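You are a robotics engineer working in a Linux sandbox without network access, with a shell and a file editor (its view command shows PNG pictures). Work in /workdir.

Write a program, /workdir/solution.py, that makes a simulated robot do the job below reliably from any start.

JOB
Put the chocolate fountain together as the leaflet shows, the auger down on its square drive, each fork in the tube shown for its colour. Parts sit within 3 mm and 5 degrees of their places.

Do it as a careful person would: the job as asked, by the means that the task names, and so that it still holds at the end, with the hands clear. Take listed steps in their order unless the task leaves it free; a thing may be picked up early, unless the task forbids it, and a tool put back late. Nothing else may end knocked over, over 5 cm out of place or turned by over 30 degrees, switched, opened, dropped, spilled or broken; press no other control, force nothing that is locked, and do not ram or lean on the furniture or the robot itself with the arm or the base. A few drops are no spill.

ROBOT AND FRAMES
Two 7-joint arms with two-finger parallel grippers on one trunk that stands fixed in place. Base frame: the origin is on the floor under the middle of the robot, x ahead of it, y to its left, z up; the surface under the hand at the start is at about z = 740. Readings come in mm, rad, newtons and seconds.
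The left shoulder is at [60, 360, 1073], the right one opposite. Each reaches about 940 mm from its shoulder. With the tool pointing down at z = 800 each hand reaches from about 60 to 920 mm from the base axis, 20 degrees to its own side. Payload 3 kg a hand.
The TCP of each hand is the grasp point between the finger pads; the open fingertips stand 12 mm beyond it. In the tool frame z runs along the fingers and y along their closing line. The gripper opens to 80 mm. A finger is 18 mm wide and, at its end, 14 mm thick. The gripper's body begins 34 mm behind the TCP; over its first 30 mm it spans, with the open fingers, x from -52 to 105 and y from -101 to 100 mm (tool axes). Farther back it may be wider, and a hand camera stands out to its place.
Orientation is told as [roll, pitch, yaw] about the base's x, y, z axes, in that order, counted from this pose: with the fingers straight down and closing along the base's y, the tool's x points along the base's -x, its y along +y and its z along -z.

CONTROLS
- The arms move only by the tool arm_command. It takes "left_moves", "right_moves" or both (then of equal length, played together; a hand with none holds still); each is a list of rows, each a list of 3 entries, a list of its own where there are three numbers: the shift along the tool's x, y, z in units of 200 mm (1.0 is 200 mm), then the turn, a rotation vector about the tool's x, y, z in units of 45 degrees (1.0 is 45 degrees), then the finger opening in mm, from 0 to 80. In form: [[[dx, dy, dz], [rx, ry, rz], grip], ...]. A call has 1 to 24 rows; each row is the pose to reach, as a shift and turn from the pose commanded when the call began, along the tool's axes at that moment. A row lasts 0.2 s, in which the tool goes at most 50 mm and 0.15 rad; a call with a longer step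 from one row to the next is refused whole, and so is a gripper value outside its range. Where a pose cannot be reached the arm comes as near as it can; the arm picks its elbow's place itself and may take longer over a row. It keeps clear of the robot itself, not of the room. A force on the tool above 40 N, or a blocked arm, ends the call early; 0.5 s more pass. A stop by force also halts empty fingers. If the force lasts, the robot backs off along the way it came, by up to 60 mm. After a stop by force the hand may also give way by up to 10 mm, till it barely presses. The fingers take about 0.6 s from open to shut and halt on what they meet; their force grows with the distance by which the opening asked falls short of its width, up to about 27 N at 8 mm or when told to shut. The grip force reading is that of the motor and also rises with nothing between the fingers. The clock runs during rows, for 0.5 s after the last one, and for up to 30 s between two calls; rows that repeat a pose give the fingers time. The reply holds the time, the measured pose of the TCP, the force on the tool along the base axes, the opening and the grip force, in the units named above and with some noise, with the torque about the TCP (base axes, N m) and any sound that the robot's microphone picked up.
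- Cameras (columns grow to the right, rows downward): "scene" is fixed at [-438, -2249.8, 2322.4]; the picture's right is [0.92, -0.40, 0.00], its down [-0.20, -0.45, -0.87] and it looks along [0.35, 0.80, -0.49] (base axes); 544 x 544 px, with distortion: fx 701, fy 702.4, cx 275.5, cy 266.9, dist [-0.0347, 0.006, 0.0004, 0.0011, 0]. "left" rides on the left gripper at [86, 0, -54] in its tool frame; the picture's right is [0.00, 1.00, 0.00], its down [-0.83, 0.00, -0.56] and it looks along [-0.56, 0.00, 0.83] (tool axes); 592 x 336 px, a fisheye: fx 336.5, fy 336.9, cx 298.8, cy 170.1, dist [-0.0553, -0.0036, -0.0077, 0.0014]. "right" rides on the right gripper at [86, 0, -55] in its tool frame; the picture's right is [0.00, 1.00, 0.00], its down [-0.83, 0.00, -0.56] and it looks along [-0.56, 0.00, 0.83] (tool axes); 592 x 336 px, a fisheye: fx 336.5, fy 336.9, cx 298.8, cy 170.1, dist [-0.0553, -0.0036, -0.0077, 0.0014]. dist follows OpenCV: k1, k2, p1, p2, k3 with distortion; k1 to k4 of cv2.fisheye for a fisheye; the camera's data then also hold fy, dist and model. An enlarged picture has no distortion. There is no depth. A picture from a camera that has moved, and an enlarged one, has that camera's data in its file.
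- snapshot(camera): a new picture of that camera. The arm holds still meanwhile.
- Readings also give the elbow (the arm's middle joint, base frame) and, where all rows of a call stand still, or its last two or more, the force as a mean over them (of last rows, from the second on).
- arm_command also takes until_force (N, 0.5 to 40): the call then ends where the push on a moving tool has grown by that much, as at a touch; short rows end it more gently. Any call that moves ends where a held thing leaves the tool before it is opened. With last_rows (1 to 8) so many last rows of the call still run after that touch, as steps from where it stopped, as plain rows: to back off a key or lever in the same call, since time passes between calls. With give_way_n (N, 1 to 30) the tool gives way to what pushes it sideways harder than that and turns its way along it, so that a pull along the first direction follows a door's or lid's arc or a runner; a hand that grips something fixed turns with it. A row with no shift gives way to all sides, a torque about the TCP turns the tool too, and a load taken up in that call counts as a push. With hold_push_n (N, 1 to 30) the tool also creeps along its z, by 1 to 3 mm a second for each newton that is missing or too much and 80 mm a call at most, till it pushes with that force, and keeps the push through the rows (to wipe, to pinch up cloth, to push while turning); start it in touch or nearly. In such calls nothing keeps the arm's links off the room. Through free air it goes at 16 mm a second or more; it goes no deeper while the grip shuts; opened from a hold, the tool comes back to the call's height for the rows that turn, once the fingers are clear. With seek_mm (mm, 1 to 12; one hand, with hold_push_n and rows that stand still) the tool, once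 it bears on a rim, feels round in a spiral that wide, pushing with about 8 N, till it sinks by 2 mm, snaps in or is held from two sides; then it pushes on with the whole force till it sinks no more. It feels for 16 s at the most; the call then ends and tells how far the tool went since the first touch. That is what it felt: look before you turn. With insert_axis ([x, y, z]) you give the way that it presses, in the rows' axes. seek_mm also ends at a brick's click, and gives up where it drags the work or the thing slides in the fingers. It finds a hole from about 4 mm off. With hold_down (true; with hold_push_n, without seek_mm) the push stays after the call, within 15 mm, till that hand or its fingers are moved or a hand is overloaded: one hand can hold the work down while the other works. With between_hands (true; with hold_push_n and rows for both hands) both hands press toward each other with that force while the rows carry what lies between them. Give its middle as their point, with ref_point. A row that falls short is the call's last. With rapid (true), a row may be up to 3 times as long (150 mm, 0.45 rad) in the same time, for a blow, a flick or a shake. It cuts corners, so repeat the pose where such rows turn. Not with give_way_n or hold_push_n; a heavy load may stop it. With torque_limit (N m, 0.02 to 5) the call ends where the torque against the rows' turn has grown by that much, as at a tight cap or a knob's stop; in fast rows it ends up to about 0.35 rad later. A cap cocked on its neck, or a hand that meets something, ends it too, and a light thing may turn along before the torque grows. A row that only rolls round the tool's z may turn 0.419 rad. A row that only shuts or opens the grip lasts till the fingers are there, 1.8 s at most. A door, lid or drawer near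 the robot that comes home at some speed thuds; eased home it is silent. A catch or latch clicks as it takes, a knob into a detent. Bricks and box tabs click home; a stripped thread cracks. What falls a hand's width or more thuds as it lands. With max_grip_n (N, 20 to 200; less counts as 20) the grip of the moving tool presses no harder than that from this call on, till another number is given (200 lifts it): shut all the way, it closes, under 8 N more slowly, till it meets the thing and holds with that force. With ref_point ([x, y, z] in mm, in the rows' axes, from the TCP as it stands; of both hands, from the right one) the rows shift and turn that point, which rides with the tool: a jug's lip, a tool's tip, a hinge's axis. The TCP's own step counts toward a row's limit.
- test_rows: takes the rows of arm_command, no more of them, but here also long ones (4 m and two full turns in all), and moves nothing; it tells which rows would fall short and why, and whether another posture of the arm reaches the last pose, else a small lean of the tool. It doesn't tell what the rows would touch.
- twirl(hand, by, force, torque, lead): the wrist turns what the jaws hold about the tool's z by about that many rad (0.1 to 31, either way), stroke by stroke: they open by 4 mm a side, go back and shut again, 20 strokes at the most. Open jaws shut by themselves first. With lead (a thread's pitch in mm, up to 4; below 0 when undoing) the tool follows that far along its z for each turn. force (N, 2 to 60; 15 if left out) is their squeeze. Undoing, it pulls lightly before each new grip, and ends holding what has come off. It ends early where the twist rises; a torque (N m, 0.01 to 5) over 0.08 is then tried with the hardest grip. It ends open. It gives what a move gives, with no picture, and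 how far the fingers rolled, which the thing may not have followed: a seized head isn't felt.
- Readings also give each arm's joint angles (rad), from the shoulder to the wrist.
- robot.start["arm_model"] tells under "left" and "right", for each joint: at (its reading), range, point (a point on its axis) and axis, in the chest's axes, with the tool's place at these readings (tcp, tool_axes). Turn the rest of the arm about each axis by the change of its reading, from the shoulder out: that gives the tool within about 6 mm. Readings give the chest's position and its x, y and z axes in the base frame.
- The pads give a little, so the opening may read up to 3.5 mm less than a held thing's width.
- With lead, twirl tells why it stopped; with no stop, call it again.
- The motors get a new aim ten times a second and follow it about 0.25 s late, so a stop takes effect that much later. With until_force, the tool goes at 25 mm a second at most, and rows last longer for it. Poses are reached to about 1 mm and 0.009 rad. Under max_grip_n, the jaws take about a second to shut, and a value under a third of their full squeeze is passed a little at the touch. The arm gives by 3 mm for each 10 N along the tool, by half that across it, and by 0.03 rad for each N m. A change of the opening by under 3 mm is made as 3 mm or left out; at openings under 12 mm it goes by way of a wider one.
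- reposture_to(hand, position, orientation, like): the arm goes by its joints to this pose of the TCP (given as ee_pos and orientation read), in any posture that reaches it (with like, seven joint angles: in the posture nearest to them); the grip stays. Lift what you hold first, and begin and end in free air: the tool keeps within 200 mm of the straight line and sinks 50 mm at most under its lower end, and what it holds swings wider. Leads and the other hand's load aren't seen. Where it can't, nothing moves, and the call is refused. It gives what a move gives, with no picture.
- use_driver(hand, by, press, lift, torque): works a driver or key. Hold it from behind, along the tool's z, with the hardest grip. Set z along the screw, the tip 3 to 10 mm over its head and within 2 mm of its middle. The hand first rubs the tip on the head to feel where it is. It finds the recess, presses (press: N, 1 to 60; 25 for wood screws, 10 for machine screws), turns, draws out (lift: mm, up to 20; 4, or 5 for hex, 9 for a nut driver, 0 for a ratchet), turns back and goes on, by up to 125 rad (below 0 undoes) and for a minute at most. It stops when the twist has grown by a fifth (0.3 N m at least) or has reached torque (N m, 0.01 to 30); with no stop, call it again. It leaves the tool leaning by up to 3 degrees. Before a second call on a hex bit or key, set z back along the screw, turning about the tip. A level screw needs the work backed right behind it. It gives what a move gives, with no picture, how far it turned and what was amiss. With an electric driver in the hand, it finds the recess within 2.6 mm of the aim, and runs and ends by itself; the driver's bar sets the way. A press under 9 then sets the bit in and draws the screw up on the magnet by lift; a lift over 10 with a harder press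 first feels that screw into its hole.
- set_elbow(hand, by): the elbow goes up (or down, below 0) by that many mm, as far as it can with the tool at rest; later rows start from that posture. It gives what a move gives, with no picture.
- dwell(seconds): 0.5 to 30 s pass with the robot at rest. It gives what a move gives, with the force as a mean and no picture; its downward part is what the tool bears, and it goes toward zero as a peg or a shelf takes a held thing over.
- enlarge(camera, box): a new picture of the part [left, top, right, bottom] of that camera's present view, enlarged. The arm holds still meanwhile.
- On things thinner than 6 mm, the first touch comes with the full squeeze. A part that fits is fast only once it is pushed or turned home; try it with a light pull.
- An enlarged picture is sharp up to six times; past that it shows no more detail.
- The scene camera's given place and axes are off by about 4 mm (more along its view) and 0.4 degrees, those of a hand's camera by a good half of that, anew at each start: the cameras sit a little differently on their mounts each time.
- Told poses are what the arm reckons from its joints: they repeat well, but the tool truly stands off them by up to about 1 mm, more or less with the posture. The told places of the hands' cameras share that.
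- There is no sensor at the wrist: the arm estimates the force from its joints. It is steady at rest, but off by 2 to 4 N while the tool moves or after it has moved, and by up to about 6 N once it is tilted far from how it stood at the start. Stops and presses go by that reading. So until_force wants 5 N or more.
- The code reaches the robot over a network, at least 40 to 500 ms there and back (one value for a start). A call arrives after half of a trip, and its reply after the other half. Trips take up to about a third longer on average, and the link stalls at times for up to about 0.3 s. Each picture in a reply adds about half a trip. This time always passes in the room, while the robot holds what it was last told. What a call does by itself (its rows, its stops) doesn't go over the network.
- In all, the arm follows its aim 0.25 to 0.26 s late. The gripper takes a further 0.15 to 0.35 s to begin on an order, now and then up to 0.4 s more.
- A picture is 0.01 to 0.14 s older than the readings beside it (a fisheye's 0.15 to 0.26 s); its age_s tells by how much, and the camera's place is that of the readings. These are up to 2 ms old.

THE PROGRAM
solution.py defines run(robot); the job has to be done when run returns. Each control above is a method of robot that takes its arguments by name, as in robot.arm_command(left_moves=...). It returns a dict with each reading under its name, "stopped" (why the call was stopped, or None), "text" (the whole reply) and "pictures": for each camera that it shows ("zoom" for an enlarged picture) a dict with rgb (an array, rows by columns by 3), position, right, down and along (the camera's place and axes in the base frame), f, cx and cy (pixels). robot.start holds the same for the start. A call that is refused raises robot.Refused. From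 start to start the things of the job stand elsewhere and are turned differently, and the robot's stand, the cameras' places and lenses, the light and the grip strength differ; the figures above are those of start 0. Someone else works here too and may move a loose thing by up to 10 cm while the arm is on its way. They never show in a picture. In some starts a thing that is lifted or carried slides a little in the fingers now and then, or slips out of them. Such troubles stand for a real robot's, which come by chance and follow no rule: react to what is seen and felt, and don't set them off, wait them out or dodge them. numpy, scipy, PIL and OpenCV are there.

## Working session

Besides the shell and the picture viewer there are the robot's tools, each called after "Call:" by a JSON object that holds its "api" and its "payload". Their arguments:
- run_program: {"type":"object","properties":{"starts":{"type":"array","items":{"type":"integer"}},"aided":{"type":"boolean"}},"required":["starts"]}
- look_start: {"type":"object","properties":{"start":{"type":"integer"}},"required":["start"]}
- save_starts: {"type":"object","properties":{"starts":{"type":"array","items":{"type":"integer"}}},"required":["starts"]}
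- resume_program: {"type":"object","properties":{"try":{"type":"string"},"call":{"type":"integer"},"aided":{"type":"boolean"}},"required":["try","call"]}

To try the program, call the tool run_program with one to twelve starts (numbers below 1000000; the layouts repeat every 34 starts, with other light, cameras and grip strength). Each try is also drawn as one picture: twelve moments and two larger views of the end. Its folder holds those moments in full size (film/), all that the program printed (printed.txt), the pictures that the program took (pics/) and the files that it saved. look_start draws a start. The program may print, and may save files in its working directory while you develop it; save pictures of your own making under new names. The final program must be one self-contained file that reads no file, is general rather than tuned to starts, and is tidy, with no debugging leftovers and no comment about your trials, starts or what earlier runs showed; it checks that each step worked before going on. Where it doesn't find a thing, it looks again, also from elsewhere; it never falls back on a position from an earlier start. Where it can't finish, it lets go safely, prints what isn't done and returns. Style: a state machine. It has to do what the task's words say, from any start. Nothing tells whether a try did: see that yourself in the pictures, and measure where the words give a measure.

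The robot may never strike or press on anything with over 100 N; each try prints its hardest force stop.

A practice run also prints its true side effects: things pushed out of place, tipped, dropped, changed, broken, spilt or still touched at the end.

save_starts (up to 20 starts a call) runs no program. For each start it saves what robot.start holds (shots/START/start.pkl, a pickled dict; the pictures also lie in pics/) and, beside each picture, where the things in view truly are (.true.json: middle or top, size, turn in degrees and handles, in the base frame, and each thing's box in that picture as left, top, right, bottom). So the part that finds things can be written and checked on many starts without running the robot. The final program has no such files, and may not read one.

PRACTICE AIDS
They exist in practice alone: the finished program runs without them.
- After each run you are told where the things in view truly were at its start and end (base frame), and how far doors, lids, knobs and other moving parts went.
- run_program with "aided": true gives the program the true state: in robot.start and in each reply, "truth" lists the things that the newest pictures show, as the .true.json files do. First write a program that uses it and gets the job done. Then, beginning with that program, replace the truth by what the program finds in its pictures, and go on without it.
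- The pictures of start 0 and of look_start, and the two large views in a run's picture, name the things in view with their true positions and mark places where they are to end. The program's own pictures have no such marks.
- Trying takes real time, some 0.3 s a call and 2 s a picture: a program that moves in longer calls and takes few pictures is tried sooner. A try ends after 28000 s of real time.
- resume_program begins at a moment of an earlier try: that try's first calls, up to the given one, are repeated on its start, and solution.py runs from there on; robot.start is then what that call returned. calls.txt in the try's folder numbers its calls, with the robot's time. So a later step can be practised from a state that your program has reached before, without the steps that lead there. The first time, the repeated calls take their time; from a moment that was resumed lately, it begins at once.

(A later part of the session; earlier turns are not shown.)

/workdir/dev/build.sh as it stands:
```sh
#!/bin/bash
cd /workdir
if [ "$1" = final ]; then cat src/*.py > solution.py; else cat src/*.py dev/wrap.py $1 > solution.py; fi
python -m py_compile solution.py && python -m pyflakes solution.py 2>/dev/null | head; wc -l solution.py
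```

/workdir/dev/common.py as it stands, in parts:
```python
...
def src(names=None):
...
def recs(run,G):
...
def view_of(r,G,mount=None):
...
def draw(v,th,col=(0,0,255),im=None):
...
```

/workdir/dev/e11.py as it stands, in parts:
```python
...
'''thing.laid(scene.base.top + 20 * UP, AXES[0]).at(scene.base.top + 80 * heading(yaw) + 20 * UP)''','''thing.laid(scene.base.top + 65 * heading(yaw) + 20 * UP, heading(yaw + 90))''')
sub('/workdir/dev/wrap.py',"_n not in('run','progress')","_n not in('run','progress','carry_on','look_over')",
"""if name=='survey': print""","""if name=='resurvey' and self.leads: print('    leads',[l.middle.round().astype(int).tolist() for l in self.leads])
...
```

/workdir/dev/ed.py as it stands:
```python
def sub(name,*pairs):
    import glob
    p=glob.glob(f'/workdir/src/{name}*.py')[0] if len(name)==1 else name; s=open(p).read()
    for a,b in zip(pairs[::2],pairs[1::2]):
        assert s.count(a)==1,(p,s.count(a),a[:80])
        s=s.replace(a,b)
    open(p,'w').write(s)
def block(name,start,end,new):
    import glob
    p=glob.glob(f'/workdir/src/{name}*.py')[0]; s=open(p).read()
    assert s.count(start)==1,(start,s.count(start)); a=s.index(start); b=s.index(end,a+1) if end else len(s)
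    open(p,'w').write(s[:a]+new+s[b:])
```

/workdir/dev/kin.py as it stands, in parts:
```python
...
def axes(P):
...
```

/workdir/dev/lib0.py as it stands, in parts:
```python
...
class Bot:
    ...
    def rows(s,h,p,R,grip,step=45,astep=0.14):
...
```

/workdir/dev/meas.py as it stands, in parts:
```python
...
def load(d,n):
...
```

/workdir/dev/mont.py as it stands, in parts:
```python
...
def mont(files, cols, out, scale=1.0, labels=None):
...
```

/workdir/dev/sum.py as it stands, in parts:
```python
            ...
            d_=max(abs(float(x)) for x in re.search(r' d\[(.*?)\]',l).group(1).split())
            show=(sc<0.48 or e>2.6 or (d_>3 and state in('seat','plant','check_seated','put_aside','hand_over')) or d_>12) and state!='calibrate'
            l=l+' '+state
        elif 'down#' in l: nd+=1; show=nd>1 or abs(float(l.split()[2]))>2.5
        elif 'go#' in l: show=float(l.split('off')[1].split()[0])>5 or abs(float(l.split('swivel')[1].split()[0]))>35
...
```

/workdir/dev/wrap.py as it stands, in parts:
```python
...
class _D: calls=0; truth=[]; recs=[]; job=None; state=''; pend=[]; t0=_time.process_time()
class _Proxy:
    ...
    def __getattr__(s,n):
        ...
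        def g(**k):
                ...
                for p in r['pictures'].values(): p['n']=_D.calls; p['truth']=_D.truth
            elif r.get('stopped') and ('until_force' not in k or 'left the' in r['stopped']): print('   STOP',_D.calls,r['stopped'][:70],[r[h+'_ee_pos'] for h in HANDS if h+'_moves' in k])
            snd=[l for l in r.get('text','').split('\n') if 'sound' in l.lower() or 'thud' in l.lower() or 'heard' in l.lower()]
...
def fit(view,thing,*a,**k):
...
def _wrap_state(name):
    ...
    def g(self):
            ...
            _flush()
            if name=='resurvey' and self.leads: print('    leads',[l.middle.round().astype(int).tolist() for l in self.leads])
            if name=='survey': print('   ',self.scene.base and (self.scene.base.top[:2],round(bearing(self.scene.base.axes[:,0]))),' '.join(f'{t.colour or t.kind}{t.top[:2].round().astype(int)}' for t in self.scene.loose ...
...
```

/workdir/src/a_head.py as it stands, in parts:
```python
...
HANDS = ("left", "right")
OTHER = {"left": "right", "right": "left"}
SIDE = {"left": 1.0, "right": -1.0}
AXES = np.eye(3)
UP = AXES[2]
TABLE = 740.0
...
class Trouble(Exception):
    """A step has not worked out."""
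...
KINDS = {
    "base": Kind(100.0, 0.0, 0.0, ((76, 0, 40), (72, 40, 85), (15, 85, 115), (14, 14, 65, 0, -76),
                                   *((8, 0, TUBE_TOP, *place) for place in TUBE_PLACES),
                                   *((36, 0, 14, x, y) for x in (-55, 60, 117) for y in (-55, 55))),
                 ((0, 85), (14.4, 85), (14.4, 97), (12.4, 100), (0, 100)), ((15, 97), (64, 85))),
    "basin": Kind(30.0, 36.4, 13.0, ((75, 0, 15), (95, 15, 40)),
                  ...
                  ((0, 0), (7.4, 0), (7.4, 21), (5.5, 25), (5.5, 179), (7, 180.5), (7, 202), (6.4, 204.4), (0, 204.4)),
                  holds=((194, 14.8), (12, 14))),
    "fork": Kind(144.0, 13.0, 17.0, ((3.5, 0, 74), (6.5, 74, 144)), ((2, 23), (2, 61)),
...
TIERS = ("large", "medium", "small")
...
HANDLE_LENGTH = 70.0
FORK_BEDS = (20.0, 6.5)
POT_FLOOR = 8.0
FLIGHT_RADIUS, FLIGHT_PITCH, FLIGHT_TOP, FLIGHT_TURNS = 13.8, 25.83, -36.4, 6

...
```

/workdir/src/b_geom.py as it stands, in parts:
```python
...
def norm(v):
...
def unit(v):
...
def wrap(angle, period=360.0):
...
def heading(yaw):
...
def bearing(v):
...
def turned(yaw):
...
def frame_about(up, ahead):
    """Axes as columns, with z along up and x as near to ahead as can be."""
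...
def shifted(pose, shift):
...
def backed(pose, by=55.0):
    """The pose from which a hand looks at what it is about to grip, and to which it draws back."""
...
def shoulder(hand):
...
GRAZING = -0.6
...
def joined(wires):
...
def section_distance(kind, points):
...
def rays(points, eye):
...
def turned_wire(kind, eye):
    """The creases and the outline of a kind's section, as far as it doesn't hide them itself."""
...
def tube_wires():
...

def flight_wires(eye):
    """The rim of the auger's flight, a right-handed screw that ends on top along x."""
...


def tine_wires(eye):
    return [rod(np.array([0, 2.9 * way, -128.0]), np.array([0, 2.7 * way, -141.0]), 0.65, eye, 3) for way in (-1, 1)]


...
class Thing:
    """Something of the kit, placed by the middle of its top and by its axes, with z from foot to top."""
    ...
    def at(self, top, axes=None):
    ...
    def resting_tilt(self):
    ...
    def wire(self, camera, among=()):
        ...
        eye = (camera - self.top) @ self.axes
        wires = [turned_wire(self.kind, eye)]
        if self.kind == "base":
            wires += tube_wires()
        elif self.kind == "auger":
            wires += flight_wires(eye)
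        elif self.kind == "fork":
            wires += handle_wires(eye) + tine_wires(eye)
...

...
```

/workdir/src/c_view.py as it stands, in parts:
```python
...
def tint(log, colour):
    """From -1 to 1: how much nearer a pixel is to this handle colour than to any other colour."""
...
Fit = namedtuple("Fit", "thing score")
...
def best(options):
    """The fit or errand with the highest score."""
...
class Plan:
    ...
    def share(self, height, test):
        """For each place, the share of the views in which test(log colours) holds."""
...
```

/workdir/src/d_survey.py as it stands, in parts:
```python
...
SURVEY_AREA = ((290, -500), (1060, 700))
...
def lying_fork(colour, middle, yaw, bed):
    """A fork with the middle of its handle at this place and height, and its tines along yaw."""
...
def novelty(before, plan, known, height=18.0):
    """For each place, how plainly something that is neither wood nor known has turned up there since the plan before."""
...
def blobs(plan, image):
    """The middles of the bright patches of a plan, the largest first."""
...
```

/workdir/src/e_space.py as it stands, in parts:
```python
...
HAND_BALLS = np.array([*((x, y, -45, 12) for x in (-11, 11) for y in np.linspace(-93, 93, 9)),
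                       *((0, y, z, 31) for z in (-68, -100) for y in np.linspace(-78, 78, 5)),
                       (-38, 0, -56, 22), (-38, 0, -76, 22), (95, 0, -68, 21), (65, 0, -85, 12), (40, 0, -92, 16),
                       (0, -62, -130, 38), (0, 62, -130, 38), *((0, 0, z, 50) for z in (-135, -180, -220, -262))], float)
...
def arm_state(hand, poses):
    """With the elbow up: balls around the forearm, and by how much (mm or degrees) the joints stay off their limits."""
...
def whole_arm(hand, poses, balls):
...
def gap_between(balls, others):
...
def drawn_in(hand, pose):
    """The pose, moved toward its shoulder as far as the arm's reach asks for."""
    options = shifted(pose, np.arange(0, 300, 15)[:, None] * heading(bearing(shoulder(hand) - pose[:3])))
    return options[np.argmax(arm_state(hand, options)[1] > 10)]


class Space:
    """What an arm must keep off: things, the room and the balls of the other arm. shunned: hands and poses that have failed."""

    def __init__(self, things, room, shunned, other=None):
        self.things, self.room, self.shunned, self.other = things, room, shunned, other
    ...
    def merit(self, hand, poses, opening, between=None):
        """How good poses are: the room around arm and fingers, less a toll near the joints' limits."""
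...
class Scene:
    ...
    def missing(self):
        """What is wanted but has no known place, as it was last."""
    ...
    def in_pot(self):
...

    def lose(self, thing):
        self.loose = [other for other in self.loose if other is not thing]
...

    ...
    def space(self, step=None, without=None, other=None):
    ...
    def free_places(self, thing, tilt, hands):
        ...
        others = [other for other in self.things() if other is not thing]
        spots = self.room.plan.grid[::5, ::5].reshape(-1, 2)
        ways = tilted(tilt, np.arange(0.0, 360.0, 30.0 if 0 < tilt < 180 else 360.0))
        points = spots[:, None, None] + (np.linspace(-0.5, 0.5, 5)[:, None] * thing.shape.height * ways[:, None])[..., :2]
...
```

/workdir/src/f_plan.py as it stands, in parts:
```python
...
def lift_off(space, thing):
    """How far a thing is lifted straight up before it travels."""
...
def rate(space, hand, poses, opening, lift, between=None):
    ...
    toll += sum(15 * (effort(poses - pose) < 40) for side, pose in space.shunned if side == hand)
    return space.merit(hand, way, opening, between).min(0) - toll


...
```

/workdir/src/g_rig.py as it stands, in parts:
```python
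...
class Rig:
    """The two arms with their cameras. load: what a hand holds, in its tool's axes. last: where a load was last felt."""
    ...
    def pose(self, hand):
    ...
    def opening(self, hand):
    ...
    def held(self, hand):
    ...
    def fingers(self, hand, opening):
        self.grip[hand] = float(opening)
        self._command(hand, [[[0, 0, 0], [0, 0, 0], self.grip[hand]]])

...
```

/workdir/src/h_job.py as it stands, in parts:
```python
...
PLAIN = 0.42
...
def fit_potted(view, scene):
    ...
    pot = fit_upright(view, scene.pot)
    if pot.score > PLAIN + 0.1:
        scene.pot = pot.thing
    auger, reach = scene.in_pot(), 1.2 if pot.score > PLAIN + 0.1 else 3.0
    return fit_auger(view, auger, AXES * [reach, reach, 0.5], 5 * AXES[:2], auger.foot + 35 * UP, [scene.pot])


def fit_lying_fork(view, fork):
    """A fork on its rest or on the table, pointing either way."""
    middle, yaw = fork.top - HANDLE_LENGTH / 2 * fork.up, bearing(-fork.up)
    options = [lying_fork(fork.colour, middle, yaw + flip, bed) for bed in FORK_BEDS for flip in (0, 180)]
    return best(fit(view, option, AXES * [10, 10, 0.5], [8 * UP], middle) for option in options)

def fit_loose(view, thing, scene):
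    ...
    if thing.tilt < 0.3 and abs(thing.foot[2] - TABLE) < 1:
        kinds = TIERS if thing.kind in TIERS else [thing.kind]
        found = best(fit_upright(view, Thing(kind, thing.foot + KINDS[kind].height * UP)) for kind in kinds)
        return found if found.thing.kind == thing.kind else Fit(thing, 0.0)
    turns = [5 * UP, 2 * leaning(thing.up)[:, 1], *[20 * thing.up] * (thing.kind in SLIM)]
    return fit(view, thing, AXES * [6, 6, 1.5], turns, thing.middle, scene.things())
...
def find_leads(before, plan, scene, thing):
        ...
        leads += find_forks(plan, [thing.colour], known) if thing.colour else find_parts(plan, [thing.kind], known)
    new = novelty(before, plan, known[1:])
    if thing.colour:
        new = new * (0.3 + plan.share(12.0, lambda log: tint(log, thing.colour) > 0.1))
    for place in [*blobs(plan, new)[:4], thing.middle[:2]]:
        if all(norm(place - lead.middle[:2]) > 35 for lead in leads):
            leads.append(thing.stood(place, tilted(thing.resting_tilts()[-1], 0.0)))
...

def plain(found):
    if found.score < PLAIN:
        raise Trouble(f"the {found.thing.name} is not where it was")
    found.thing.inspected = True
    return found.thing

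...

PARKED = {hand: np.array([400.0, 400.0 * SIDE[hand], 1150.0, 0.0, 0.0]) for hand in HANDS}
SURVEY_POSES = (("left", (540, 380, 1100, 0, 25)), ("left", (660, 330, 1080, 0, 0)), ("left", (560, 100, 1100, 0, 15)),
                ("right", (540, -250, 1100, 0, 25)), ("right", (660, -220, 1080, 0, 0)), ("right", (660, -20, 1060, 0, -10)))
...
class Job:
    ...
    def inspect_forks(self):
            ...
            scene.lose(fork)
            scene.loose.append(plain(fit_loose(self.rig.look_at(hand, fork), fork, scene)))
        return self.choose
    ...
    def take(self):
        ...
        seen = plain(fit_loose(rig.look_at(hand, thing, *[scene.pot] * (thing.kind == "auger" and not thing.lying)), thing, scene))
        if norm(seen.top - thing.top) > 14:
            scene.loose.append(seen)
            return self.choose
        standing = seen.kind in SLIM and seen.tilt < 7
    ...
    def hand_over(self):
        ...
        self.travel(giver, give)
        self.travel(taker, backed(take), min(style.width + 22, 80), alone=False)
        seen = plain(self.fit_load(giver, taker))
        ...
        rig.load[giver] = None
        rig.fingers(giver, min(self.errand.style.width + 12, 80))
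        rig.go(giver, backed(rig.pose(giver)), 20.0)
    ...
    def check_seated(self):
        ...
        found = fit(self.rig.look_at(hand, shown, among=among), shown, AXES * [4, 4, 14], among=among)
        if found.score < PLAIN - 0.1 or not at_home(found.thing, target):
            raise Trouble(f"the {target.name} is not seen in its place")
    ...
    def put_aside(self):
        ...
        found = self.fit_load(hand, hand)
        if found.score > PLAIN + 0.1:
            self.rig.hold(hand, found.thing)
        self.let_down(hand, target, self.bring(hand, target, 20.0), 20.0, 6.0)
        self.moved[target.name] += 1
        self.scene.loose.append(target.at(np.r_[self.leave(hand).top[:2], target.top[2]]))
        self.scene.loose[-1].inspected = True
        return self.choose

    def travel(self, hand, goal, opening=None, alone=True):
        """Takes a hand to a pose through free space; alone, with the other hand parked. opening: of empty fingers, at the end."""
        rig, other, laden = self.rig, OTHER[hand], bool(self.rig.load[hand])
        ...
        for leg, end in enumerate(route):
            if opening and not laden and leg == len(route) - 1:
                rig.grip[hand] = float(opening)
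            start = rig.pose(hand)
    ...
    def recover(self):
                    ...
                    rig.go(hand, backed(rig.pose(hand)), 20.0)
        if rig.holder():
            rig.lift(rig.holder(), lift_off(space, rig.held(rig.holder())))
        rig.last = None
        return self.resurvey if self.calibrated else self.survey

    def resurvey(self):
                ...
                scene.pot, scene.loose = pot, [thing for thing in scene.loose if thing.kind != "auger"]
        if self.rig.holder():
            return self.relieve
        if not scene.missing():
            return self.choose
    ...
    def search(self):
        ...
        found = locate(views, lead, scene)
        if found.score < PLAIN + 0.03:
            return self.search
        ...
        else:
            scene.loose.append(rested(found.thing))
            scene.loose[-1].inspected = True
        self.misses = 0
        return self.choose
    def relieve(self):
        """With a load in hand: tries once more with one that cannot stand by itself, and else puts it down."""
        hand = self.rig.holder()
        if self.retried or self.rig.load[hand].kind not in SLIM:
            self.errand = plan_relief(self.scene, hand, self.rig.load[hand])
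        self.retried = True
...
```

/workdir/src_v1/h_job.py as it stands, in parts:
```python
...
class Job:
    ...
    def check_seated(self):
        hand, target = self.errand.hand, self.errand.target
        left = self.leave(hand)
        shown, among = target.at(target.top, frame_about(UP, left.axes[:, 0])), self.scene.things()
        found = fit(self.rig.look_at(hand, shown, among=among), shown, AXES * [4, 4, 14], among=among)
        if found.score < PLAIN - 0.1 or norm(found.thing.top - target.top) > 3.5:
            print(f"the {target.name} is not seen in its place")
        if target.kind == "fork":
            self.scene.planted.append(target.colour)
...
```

View /workdir/v/a.png

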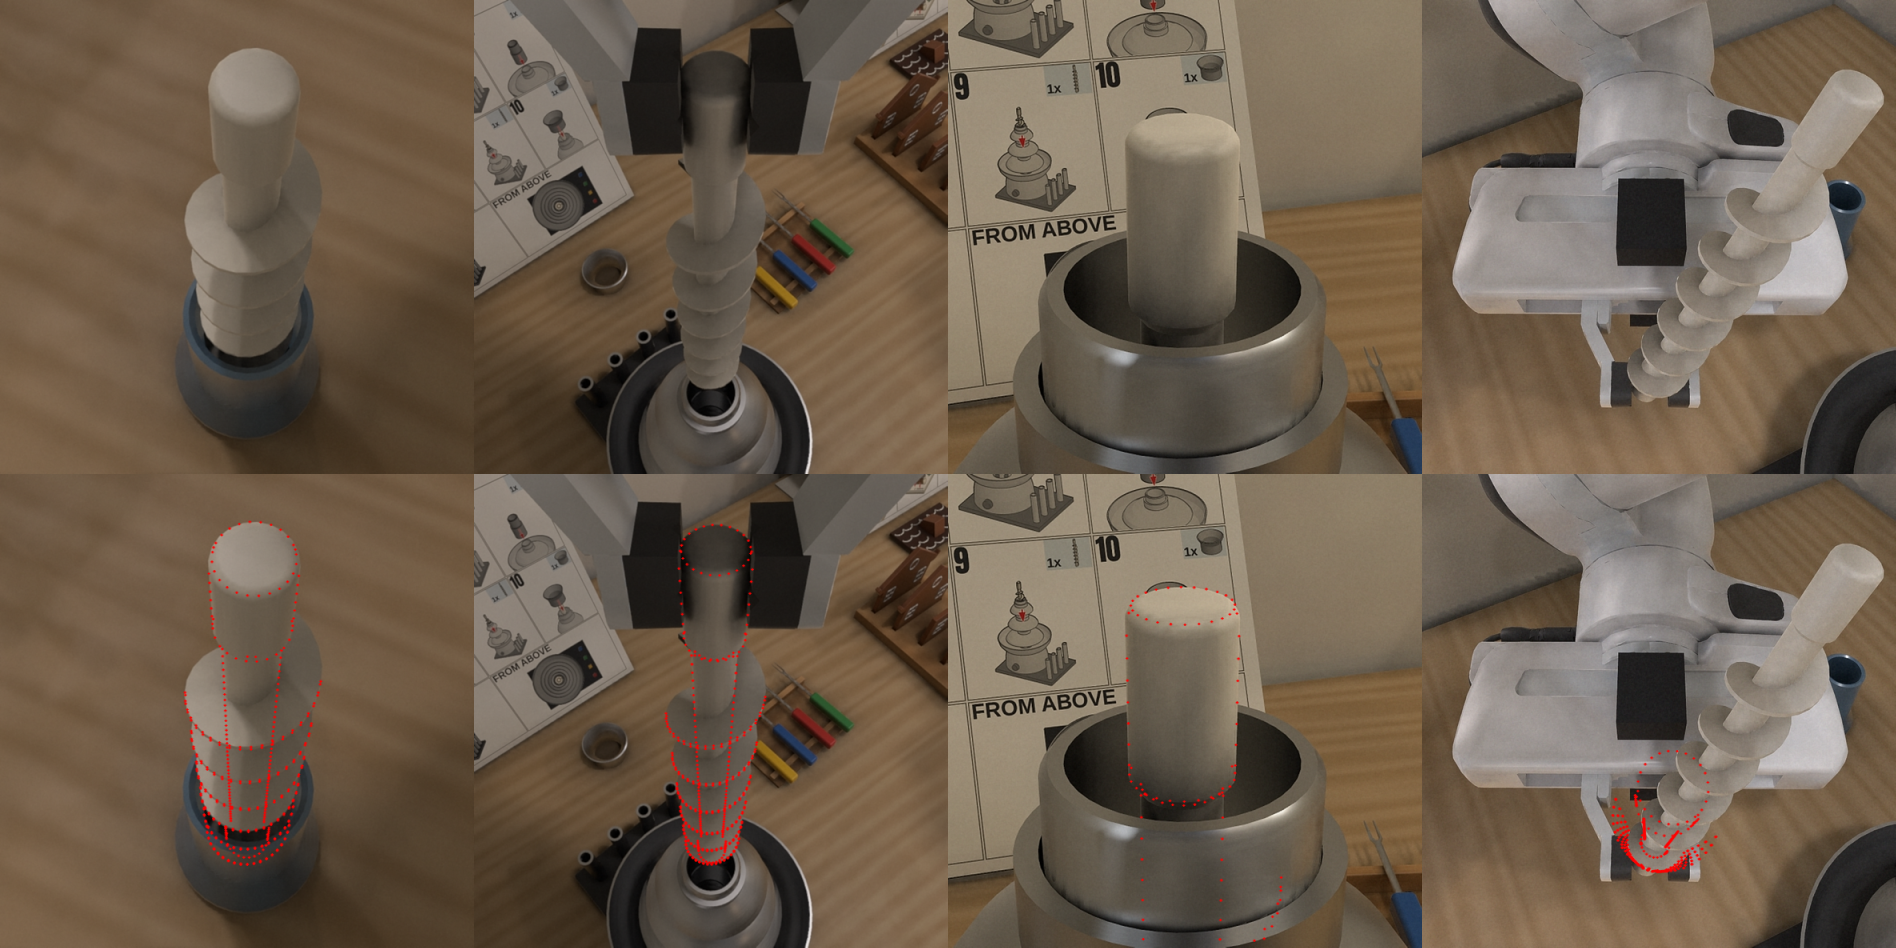

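```bash
cd /workdir/dev; cat > e12.py <<'EOF'
from ed import *
block('b','def flight_wires(eye):','def tine_wires','''def auger_wire(eye):
    """The auger's core and the rim of its flight, a right-handed screw that ends on top along x, as far as they show."""
    angles = -np.arange(0, 360 * FLIGHT_TURNS, 9.0)
    rim = FLIGHT_RADIUS * heading(angles) + UP * (FLIGHT_TOP + FLIGHT_PITCH * angles / 360)[:, None]
    along = unit(2 * np.pi * FLIGHT_RADIUS * heading(angles + 90) + FLIGHT_PITCH * UP)
    points, along = joined([turned_wire("auger", eye), (rim, along), (rim - FLIGHT_THICKNESS * UP, along)])
    sight = np.concatenate([points[:, None], rays(points, eye)], 1)
    turns = (sight[..., 2] + FLIGHT_THICKNESS / 2 - FLIGHT_TOP) / FLIGHT_PITCH
    within = (norm(sight[..., :2]) < FLIGHT_RADIUS - 0.3) & (turns < 0.05) & (turns > -FLIGHT_TURNS - 0.05)
    crossed = np.diff(np.floor(turns - np.unwrap(bearing(sight), period=360) / 360)) != 0
    shown = ~(crossed & within[:, 1:]).any(1) & (section_distance("auger", sight + KINDS["auger"].height * UP).min(1) > GRAZING)
    return points[shown], along[shown]


''')
sub('b','''        wires = [turned_wire(self.kind, eye)]
        if self.kind == "base":
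            wires += tube_wires()
        elif self.kind == "auger":
            wires += flight_wires(eye)
''','''        wires = [auger_wire(eye) if self.kind == "auger" else turned_wire(self.kind, eye)]
        if self.kind == "base":
            wires += tube_wires()
''')
sub('a','FLIGHT_RADIUS, FLIGHT_PITCH, FLIGHT_TOP, FLIGHT_TURNS = 13.8, 25.83, -36.4, 6','FLIGHT_RADIUS, FLIGHT_THICKNESS, FLIGHT_PITCH, FLIGHT_TOP, FLIGHT_TURNS = 13.8, 1.6, 25.83, -36.4, 6')
EOF
python e12.py; cd ..; cat > dev/v10.py <<'EOF'
from common import *
exec(src('abc')); exec(os.environ.get('X',''))
np.set_printoptions(suppress=True,precision=1,linewidth=200); ims=[]; out=[]
for run,n in (('024_start29',329),('024_start29',340),('024_start29',407),('024_start8',339),('024_start8',349),('024_start7',390),('024_start7',412),('024_start14',594),('024_start14',606)):
    Q=[r for r in recs(run,globals()) if r['n']==n and r['found'][0]=='auger']; r=max(Q,key=lambda r:r['score']); v=view_of(r,globals()); th=Thing(*r['found'])
    among=[Thing('pot',np.r_[th.foot[:2],815])] if r['state']=='take' else []
    f=fit(v,th,AXES*1.5,[*(1.5*th.axes.T[:2]),15*th.up],th.top,among)
    wrong=[fit(v,t,AXES*1.5,[*(1.5*th.axes.T[:2]),15*th.up],th.top,among).score for t in (th.at(th.top,th.axes@turned(90)),th.at(th.top,th.axes@turned(180)),th.at(th.top+9*v.axes[:,0]))]
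    t=min((t for t in r['pic']['truth'] if t['name']=='auger'),key=lambda t:norm(f.thing.middle-t['centre']))
    print(run,n,f"{r['score']:.2f} -> {f.score:.2f}",np.round(wrong,2).tolist(),f.thing.middle-t['centre'],f"dyaw {wrap(bearing(f.thing.axes[:,0])-t['yaw']):.0f}")
    if n in(329,340,412): ims.append(np.ascontiguousarray(draw(v,f.thing)[::-1,::-1]))
mont(ims,3,'v/a.png',0.8)
EOF
python dev/v10.py
```

```text
024_start29 329 0.46 -> 0.56 [0.43, 0.4, 0.15] [ 0.4 -1.   0.8] dyaw 1
024_start29 340 0.37 -> 0.50 [0.41, 0.26, 0.06] [ 0.2 -0.2  0.6] dyaw -6
024_start29 407 0.44 -> 0.60 [0.47, 0.3, 0.22] [ 0.  -0.5  0.1] dyaw -6
024_start8 339 0.47 -> 0.55 [0.44, 0.41, 0.16] [0.1 1.6 0.8] dyaw -1
024_start8 349 0.42 -> 0.55 [0.46, 0.27, 0.08] [-0.6  0.8  0.3] dyaw -2
024_start7 390 0.46 -> 0.47 [0.28, 0.17, 0.13] [ 2.6 -2.2  0.1] dyaw 28
024_start7 412 0.44 -> 0.50 [0.28, 0.18, 0.16] [ 0.2 -0.5  1.4] dyaw 19
024_start14 594 0.42 -> 0.49 [0.32, 0.23, 0.11] [0.9 0.9 1. ] dyaw 13
024_start14 606 0.39 -> 0.47 [0.33, 0.19, 0.13] [-0.9  1.   1.8] dyaw 4
```

View /workdir/v/a.png

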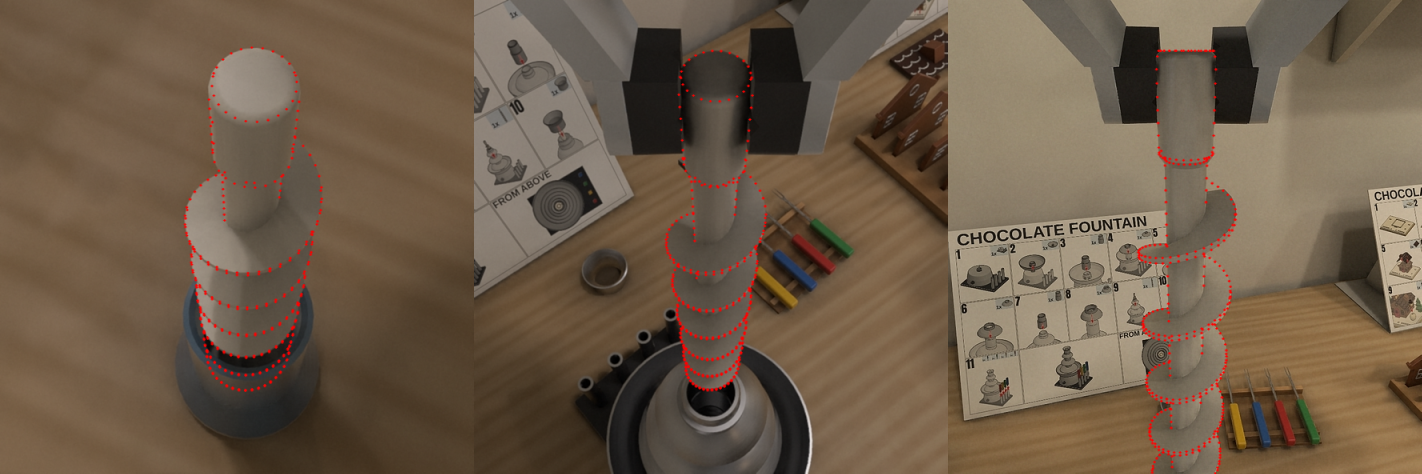

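```bash
cd /workdir/dev; sed -n '/^\[44[0-9]/,/^\[485/p' ../runs/024_start14/log.txt | cut -c1-170; cat > e13.py <<'EOF'
from ed import *
sub('a','holds=((194, 14.8), (12, 14))),','holds=((12, 14),)),')
sub('e','''    options = shifted(pose, np.arange(0, 300, 15)[:, None] * heading(bearing(shoulder(hand) - pose[:3])))
    return options[np.argmax(arm_state(hand, options)[1] > 10)]
''','''    options = shifted(pose, np.arange(0, 300, 15)[:, None] * heading(bearing(shoulder(hand) - pose[:3])))
    slack = arm_state(hand, options)[1]
    return pose if slack[0] > 0 else options[np.argmax(slack > 10)]


PARKED = {hand: np.array([400.0, 400.0 * SIDE[hand], 1150.0, 0.0, 0.0]) for hand in HANDS}
PARKED_BALLS = {hand: whole_arm(hand, pose, np.array([(20, y, -50, 85) for y in (-40, 40)], float)) for hand, pose in PARKED.items()}
''',
'''        spots = self.room.plan.grid[::5, ::5].reshape(-1, 2)
''','''        spots = np.array(list(itertools.product(*(np.arange(low + 30, high - 30, 20.0) for low, high in zip(*SURVEY_AREA)))))
''')
sub('f','''    return space.merit(hand, way, opening, between).min(0) - toll
''','''    merit, apart = space.merit(hand, way, opening, between).min(0), np.full(toll.shape, np.inf)
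    across = (merit > -100) & (SIDE[hand] * poses[..., 1] < 0)
    apart[across] = gap_between(whole_arm(hand, way[-1][across], HAND_BALLS), PARKED_BALLS[OTHER[hand]])
    return np.minimum(merit, apart - 10) - toll
''')
sub('g','self.grip[hand] = float(opening)','self.grip[hand] = min(float(opening), 80.0)')
sub('h','''PARKED = {hand: np.array([400.0, 400.0 * SIDE[hand], 1150.0, 0.0, 0.0]) for hand in HANDS}
''','',
'''    """A fork on its rest or on the table, pointing either way."""
    middle, yaw = fork.top - HANDLE_LENGTH / 2 * fork.up, bearing(-fork.up)
    options = [lying_fork(fork.colour, middle, yaw + flip, bed) for bed in FORK_BEDS for flip in (0, 180)]
''','''    """A fork that lies flat, pointing either way."""
    middle, yaw = fork.top - HANDLE_LENGTH / 2 * fork.up, bearing(-fork.up)
    options = [lying_fork(fork.colour, middle, yaw + flip, middle[2] - TABLE) for flip in (0, 180)]
''',
'''        kinds = TIERS if thing.kind in TIERS else [thing.kind]
        found = best(fit_upright(view, Thing(kind, thing.foot + KINDS[kind].height * UP)) for kind in kinds)
        return found if found.thing.kind == thing.kind else Fit(thing, 0.0)
''','''        found = fit_upright(view, thing)
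        others = [Thing(kind, thing.foot + KINDS[kind].height * UP) for kind in TIERS if thing.kind in TIERS and kind != thing.kind]
        return Fit(thing, 0.0) if any(fit_upright(view, other).score > found.score + 0.1 for other in others) else found
''',
'''    new = novelty(before, plan, known[1:])
    if thing.colour:
        new = new * (0.3 + plan.share(12.0, lambda log: tint(log, thing.colour) > 0.1))
    for place in [*blobs(plan, new)[:4], thing.middle[:2]]:
''','''    likeness = 0.3 + plan.share(12.0, lambda log: tint(log, thing.colour) > 0.1) if thing.colour else 1.0
    on_table, on_base = (blobs(plan, likeness * novelty(before, plan, things))[:3] for things in (known, known[1:]))
    for place in [*on_table, thing.middle[:2], *on_base]:
''',
'''def plain(found):
    if found.score < PLAIN:
''','''def is_plain(found, beyond=0.0):
    """Whether enough of a thing's edges show. Those of the auger are white on white."""
    return found.score > PLAIN + beyond - 0.06 * (found.thing.kind == "auger")


def plain(found):
    if not is_plain(found):
''',
'''    if pot.score > PLAIN + 0.1:
        scene.pot = pot.thing
    auger, reach = scene.in_pot(), 1.2 if pot.score > PLAIN + 0.1 else 3.0
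    return fit_auger(view, auger, AXES * [reach, reach, 0.5], 5 * AXES[:2], auger.foot + 35 * UP, [scene.pot])
''','''    if is_plain(pot) and (is_plain(pot, 0.1) or norm(pot.thing.top - scene.pot.top) > 5):
        scene.pot = pot.thing
    auger = scene.in_pot()
    return fit_auger(view, auger, AXES * [2.5, 2.5, 0.5], 5 * AXES[:2], auger.foot + 35 * UP, [scene.pot])
''',
'''        if norm(seen.top - thing.top) > 14:''','''        if norm(seen.top - thing.top) > 18:''',
'''        if found.score < PLAIN - 0.1 or not''','''        if not is_plain(found, -0.1) or not''',
'''        if found.score > PLAIN + 0.1:
            self.rig.hold(hand, found.thing)
''','''        if is_plain(found, 0.05):
            self.rig.hold(hand, found.thing)
''',
'''        self.scene.loose.append(target.at(np.r_[self.leave(hand).top[:2], target.top[2]]))
        self.scene.loose[-1].inspected = True
''','''        left = self.leave(hand)
        if abs(target.tilt - target.resting_tilt()) < 1:
            self.scene.add(target.at(np.r_[left.top[:2], target.top[2]], frame_about(target.up, left.axes[:, 0])))
        else:
            self.scene.lose(left)
''',
'''        if found.score < PLAIN + 0.03:''','''        if not is_plain(found, 0.03):''',
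'''            scene.loose.append(rested(found.thing))
            scene.loose[-1].inspected = True
''','''            scene.add(rested(found.thing))
''','''            scene.loose.append(seen)
''','''            scene.add(seen)
''','''scene.loose.append(plain(fit_loose(''','''scene.add(plain(fit_loose(''',
'''    found.thing.inspected = True
''','',
'''        if rig.holder():
            rig.lift(rig.holder(), lift_off(space, rig.held(rig.holder())))
        rig.last = None
        return self.resurvey if self.calibrated else self.survey
''','''        rig.last = None
        return self.relieve if rig.holder() else self.resurvey if self.calibrated else self.survey
''','''        if self.rig.holder():
            return self.relieve
''','',
'''        hand = self.rig.holder()
        if self.retried''','''        hand = self.rig.holder()
        self.rig.lift(hand, lift_off(self.scene.space(), self.rig.held(hand)))
        if self.retried''',
'if opening and not laden and leg','if opening and leg',' opening: of empty fingers, at the end."""','"""',
'self.travel(taker, backed(take), min(style.width + 22, 80), alone=False)','self.travel(taker, backed(take), style.width + 22, alone=False)',
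'rig.grip[hand] = float(opening)','rig.grip[hand] = min(float(opening), 80.0)',
'rig.fingers(giver, min(self.errand.style.width + 12, 80))','rig.fingers(giver, self.errand.style.width + 12)')
sub('e','''    def lose(self, thing):''','''    def add(self, thing):
        """Takes note of a loose thing that has been seen from close by."""
        thing.inspected = True
        self.loose.append(thing)

    def lose(self, thing):''')
sub('/workdir/dev/wrap.py',"""elif r.get('stopped') and ('until_force' not in k or 'left the' in r['stopped']): print('   STOP',_D.calls,r['stopped'][:70],""",
"""elif r.get('stopped') and ('until_force' not in k or 'left the' in r['stopped'] or max(norm(np.array(r[h+'_contact_force'])) for h in HANDS)>16 or 'above' in r['stopped'] or 'back' in r['stopped']): print('   STOP',_D.calls,r['stopped'][:110],""",
"if name=='resurvey' and self.leads:","if name=='resurvey' and self.leads and self.scene.missing():")
open('/workdir/dev/x5.py','w').write('''
_rng=np.random.default_rng(int(_time.time()*1000)%100000); _cmd=Rig._command
_due={k:int(_rng.random()<p) for k,p in globals().get('_P',dict(basin=.4,riser=.9,large=.4,medium=.4,small=.4,auger=.6,crown=.6,fork=1)).items()}; _due['fork']*=2; _fuse={}
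def _c(self,hand,rows,**k):
    L=self.load[hand]
    if L and not k and _due[L.kind] and len(rows)>1 and not self.load[OTHER[hand]]:
        if L.kind not in _fuse: _fuse[L.kind]=_rng.uniform(2,globals().get('_ROWS',40))*(2 if L.kind=='fork' else 1)+(_rng.integers(0,3)*45 if L.kind=='riser' else 0)
        _fuse[L.kind]-=len(rows)
        if _fuse[L.kind]<0:
            n=max(int(len(rows)+_fuse.pop(L.kind)),0); _due[L.kind]-=1; rows=[[a,b,(g if i<n else min(self.opening(hand)+16,80))] for i,(a,b,g) in enumerate(rows[:n+4])]
            self.reply=self.robot.arm_command(**{hand+'_moves':rows}); h=self.held(hand); print('   EMULATED SLIP',L.name,h.middle,'tilt',round(h.tilt))
            self.reply=self.robot.dwell(seconds=0.5); rows=[[[0,0,0],[0,0,0],0]]; _cmd(self,hand,rows); raise Trouble('emulated, still held')
    return _cmd(self,hand,rows,**k)
Rig._command=_c
''')
sub('/workdir/dev/sum.py',"elif 'down#' in l:","elif 'locate#' in l or 'EMUL' in l: show=True\n        elif 'leads' in l or 'SOUND' in l or 'has slipped' in l: show=False\n        elif 'down#' in l:","show=(sc<0.48 or e>2.6 or (d_>3 and","show=(sc<0.44 or e>3 or (d_>4 and",">35",">50")
EOF
python e13.py; cd ..; dev/build.sh dev/x5.py; python dev/t2.py 2 23 | cut -c1-200
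```

```text
[446 t814] sight_tower
   fit#452 riser 0.81 d[-0.6  0.2  0.1] up[0. 0.] ERR[ 0.1  0.9 -0.4] tilt0
[452 t831] take seat riser right -16 pick[ 945.5 -221.   801.7  180.    48. ] drop[577.7  92.8 958.7 120.   48. ]
   fit#458 riser 0.76 d[1.1 2.8 0.2] up[0. 0.] ERR[ 0.6 -0.2  0.7] tilt0
   go#462 right [ 946.8 -218.1  832.6  179.9   48. ] off 0.7 swivel 25 slack 3 q[0.02, 1.38, 0.24, 0.75, -0.95, 0.26, -2.35]
[462 t850] seat
   go#463 right [ 947.  -217.7  877.1  179.9   48. ] off 0.4 swivel 20 slack 4 q[-0.0, 1.25, 0.25, 0.88, -0.96, 0.27, -2.33]
   fit#469 riser 0.80 d[0.1 0.2 1.7] up[-0.5 -0.3] 2nd 0.80 ERR[0.6 0.9 0.4] tilt1
   down#473 high 0.4 foot-off [ 0.1 -0. ] yaw 120 F[0.4, -0.9, 0.8]
[473 t868] check_seated
   fit#477 riser 0.76 d[ 0.1 -0.1  0.2] up[0. 0.] ERR[ 0.2  0.8 -0.3] tilt0
[477 t872] sight_tower
   fit#485 riser 0.61 d[ 0.3 -0.1  0.3] up[0. 0.] ERR[ 0.4  0.8 -0.2] tilt0
[485 t889] take seat medium tier left 22 pick[804.5 529.  775.   52.5   0. ] drop[577.1  92.9 954.  -30.    0. ]
2112 solution.py
 2 n[5, 5] augL-48:1 croR36:11 (9s) | redR0:15@520,-180,200/t0,-30 bluR0:14@520,-180,200/t0,-20 yel*R24:10k-8 yelL-8:16k-8@520,180,200 greR-15:13k-30@450,-270,200/t0,-30 (6s)
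23 n[5, 5] cro*L17:20 augL-35:-21 (9s) | greR0:20@520,-180,200 yelR0:20k-15@520,-90,200 redL24:12@450,-270,200 blu*L30:16 bluR10:22k8@520,-90,200 (3s)
```

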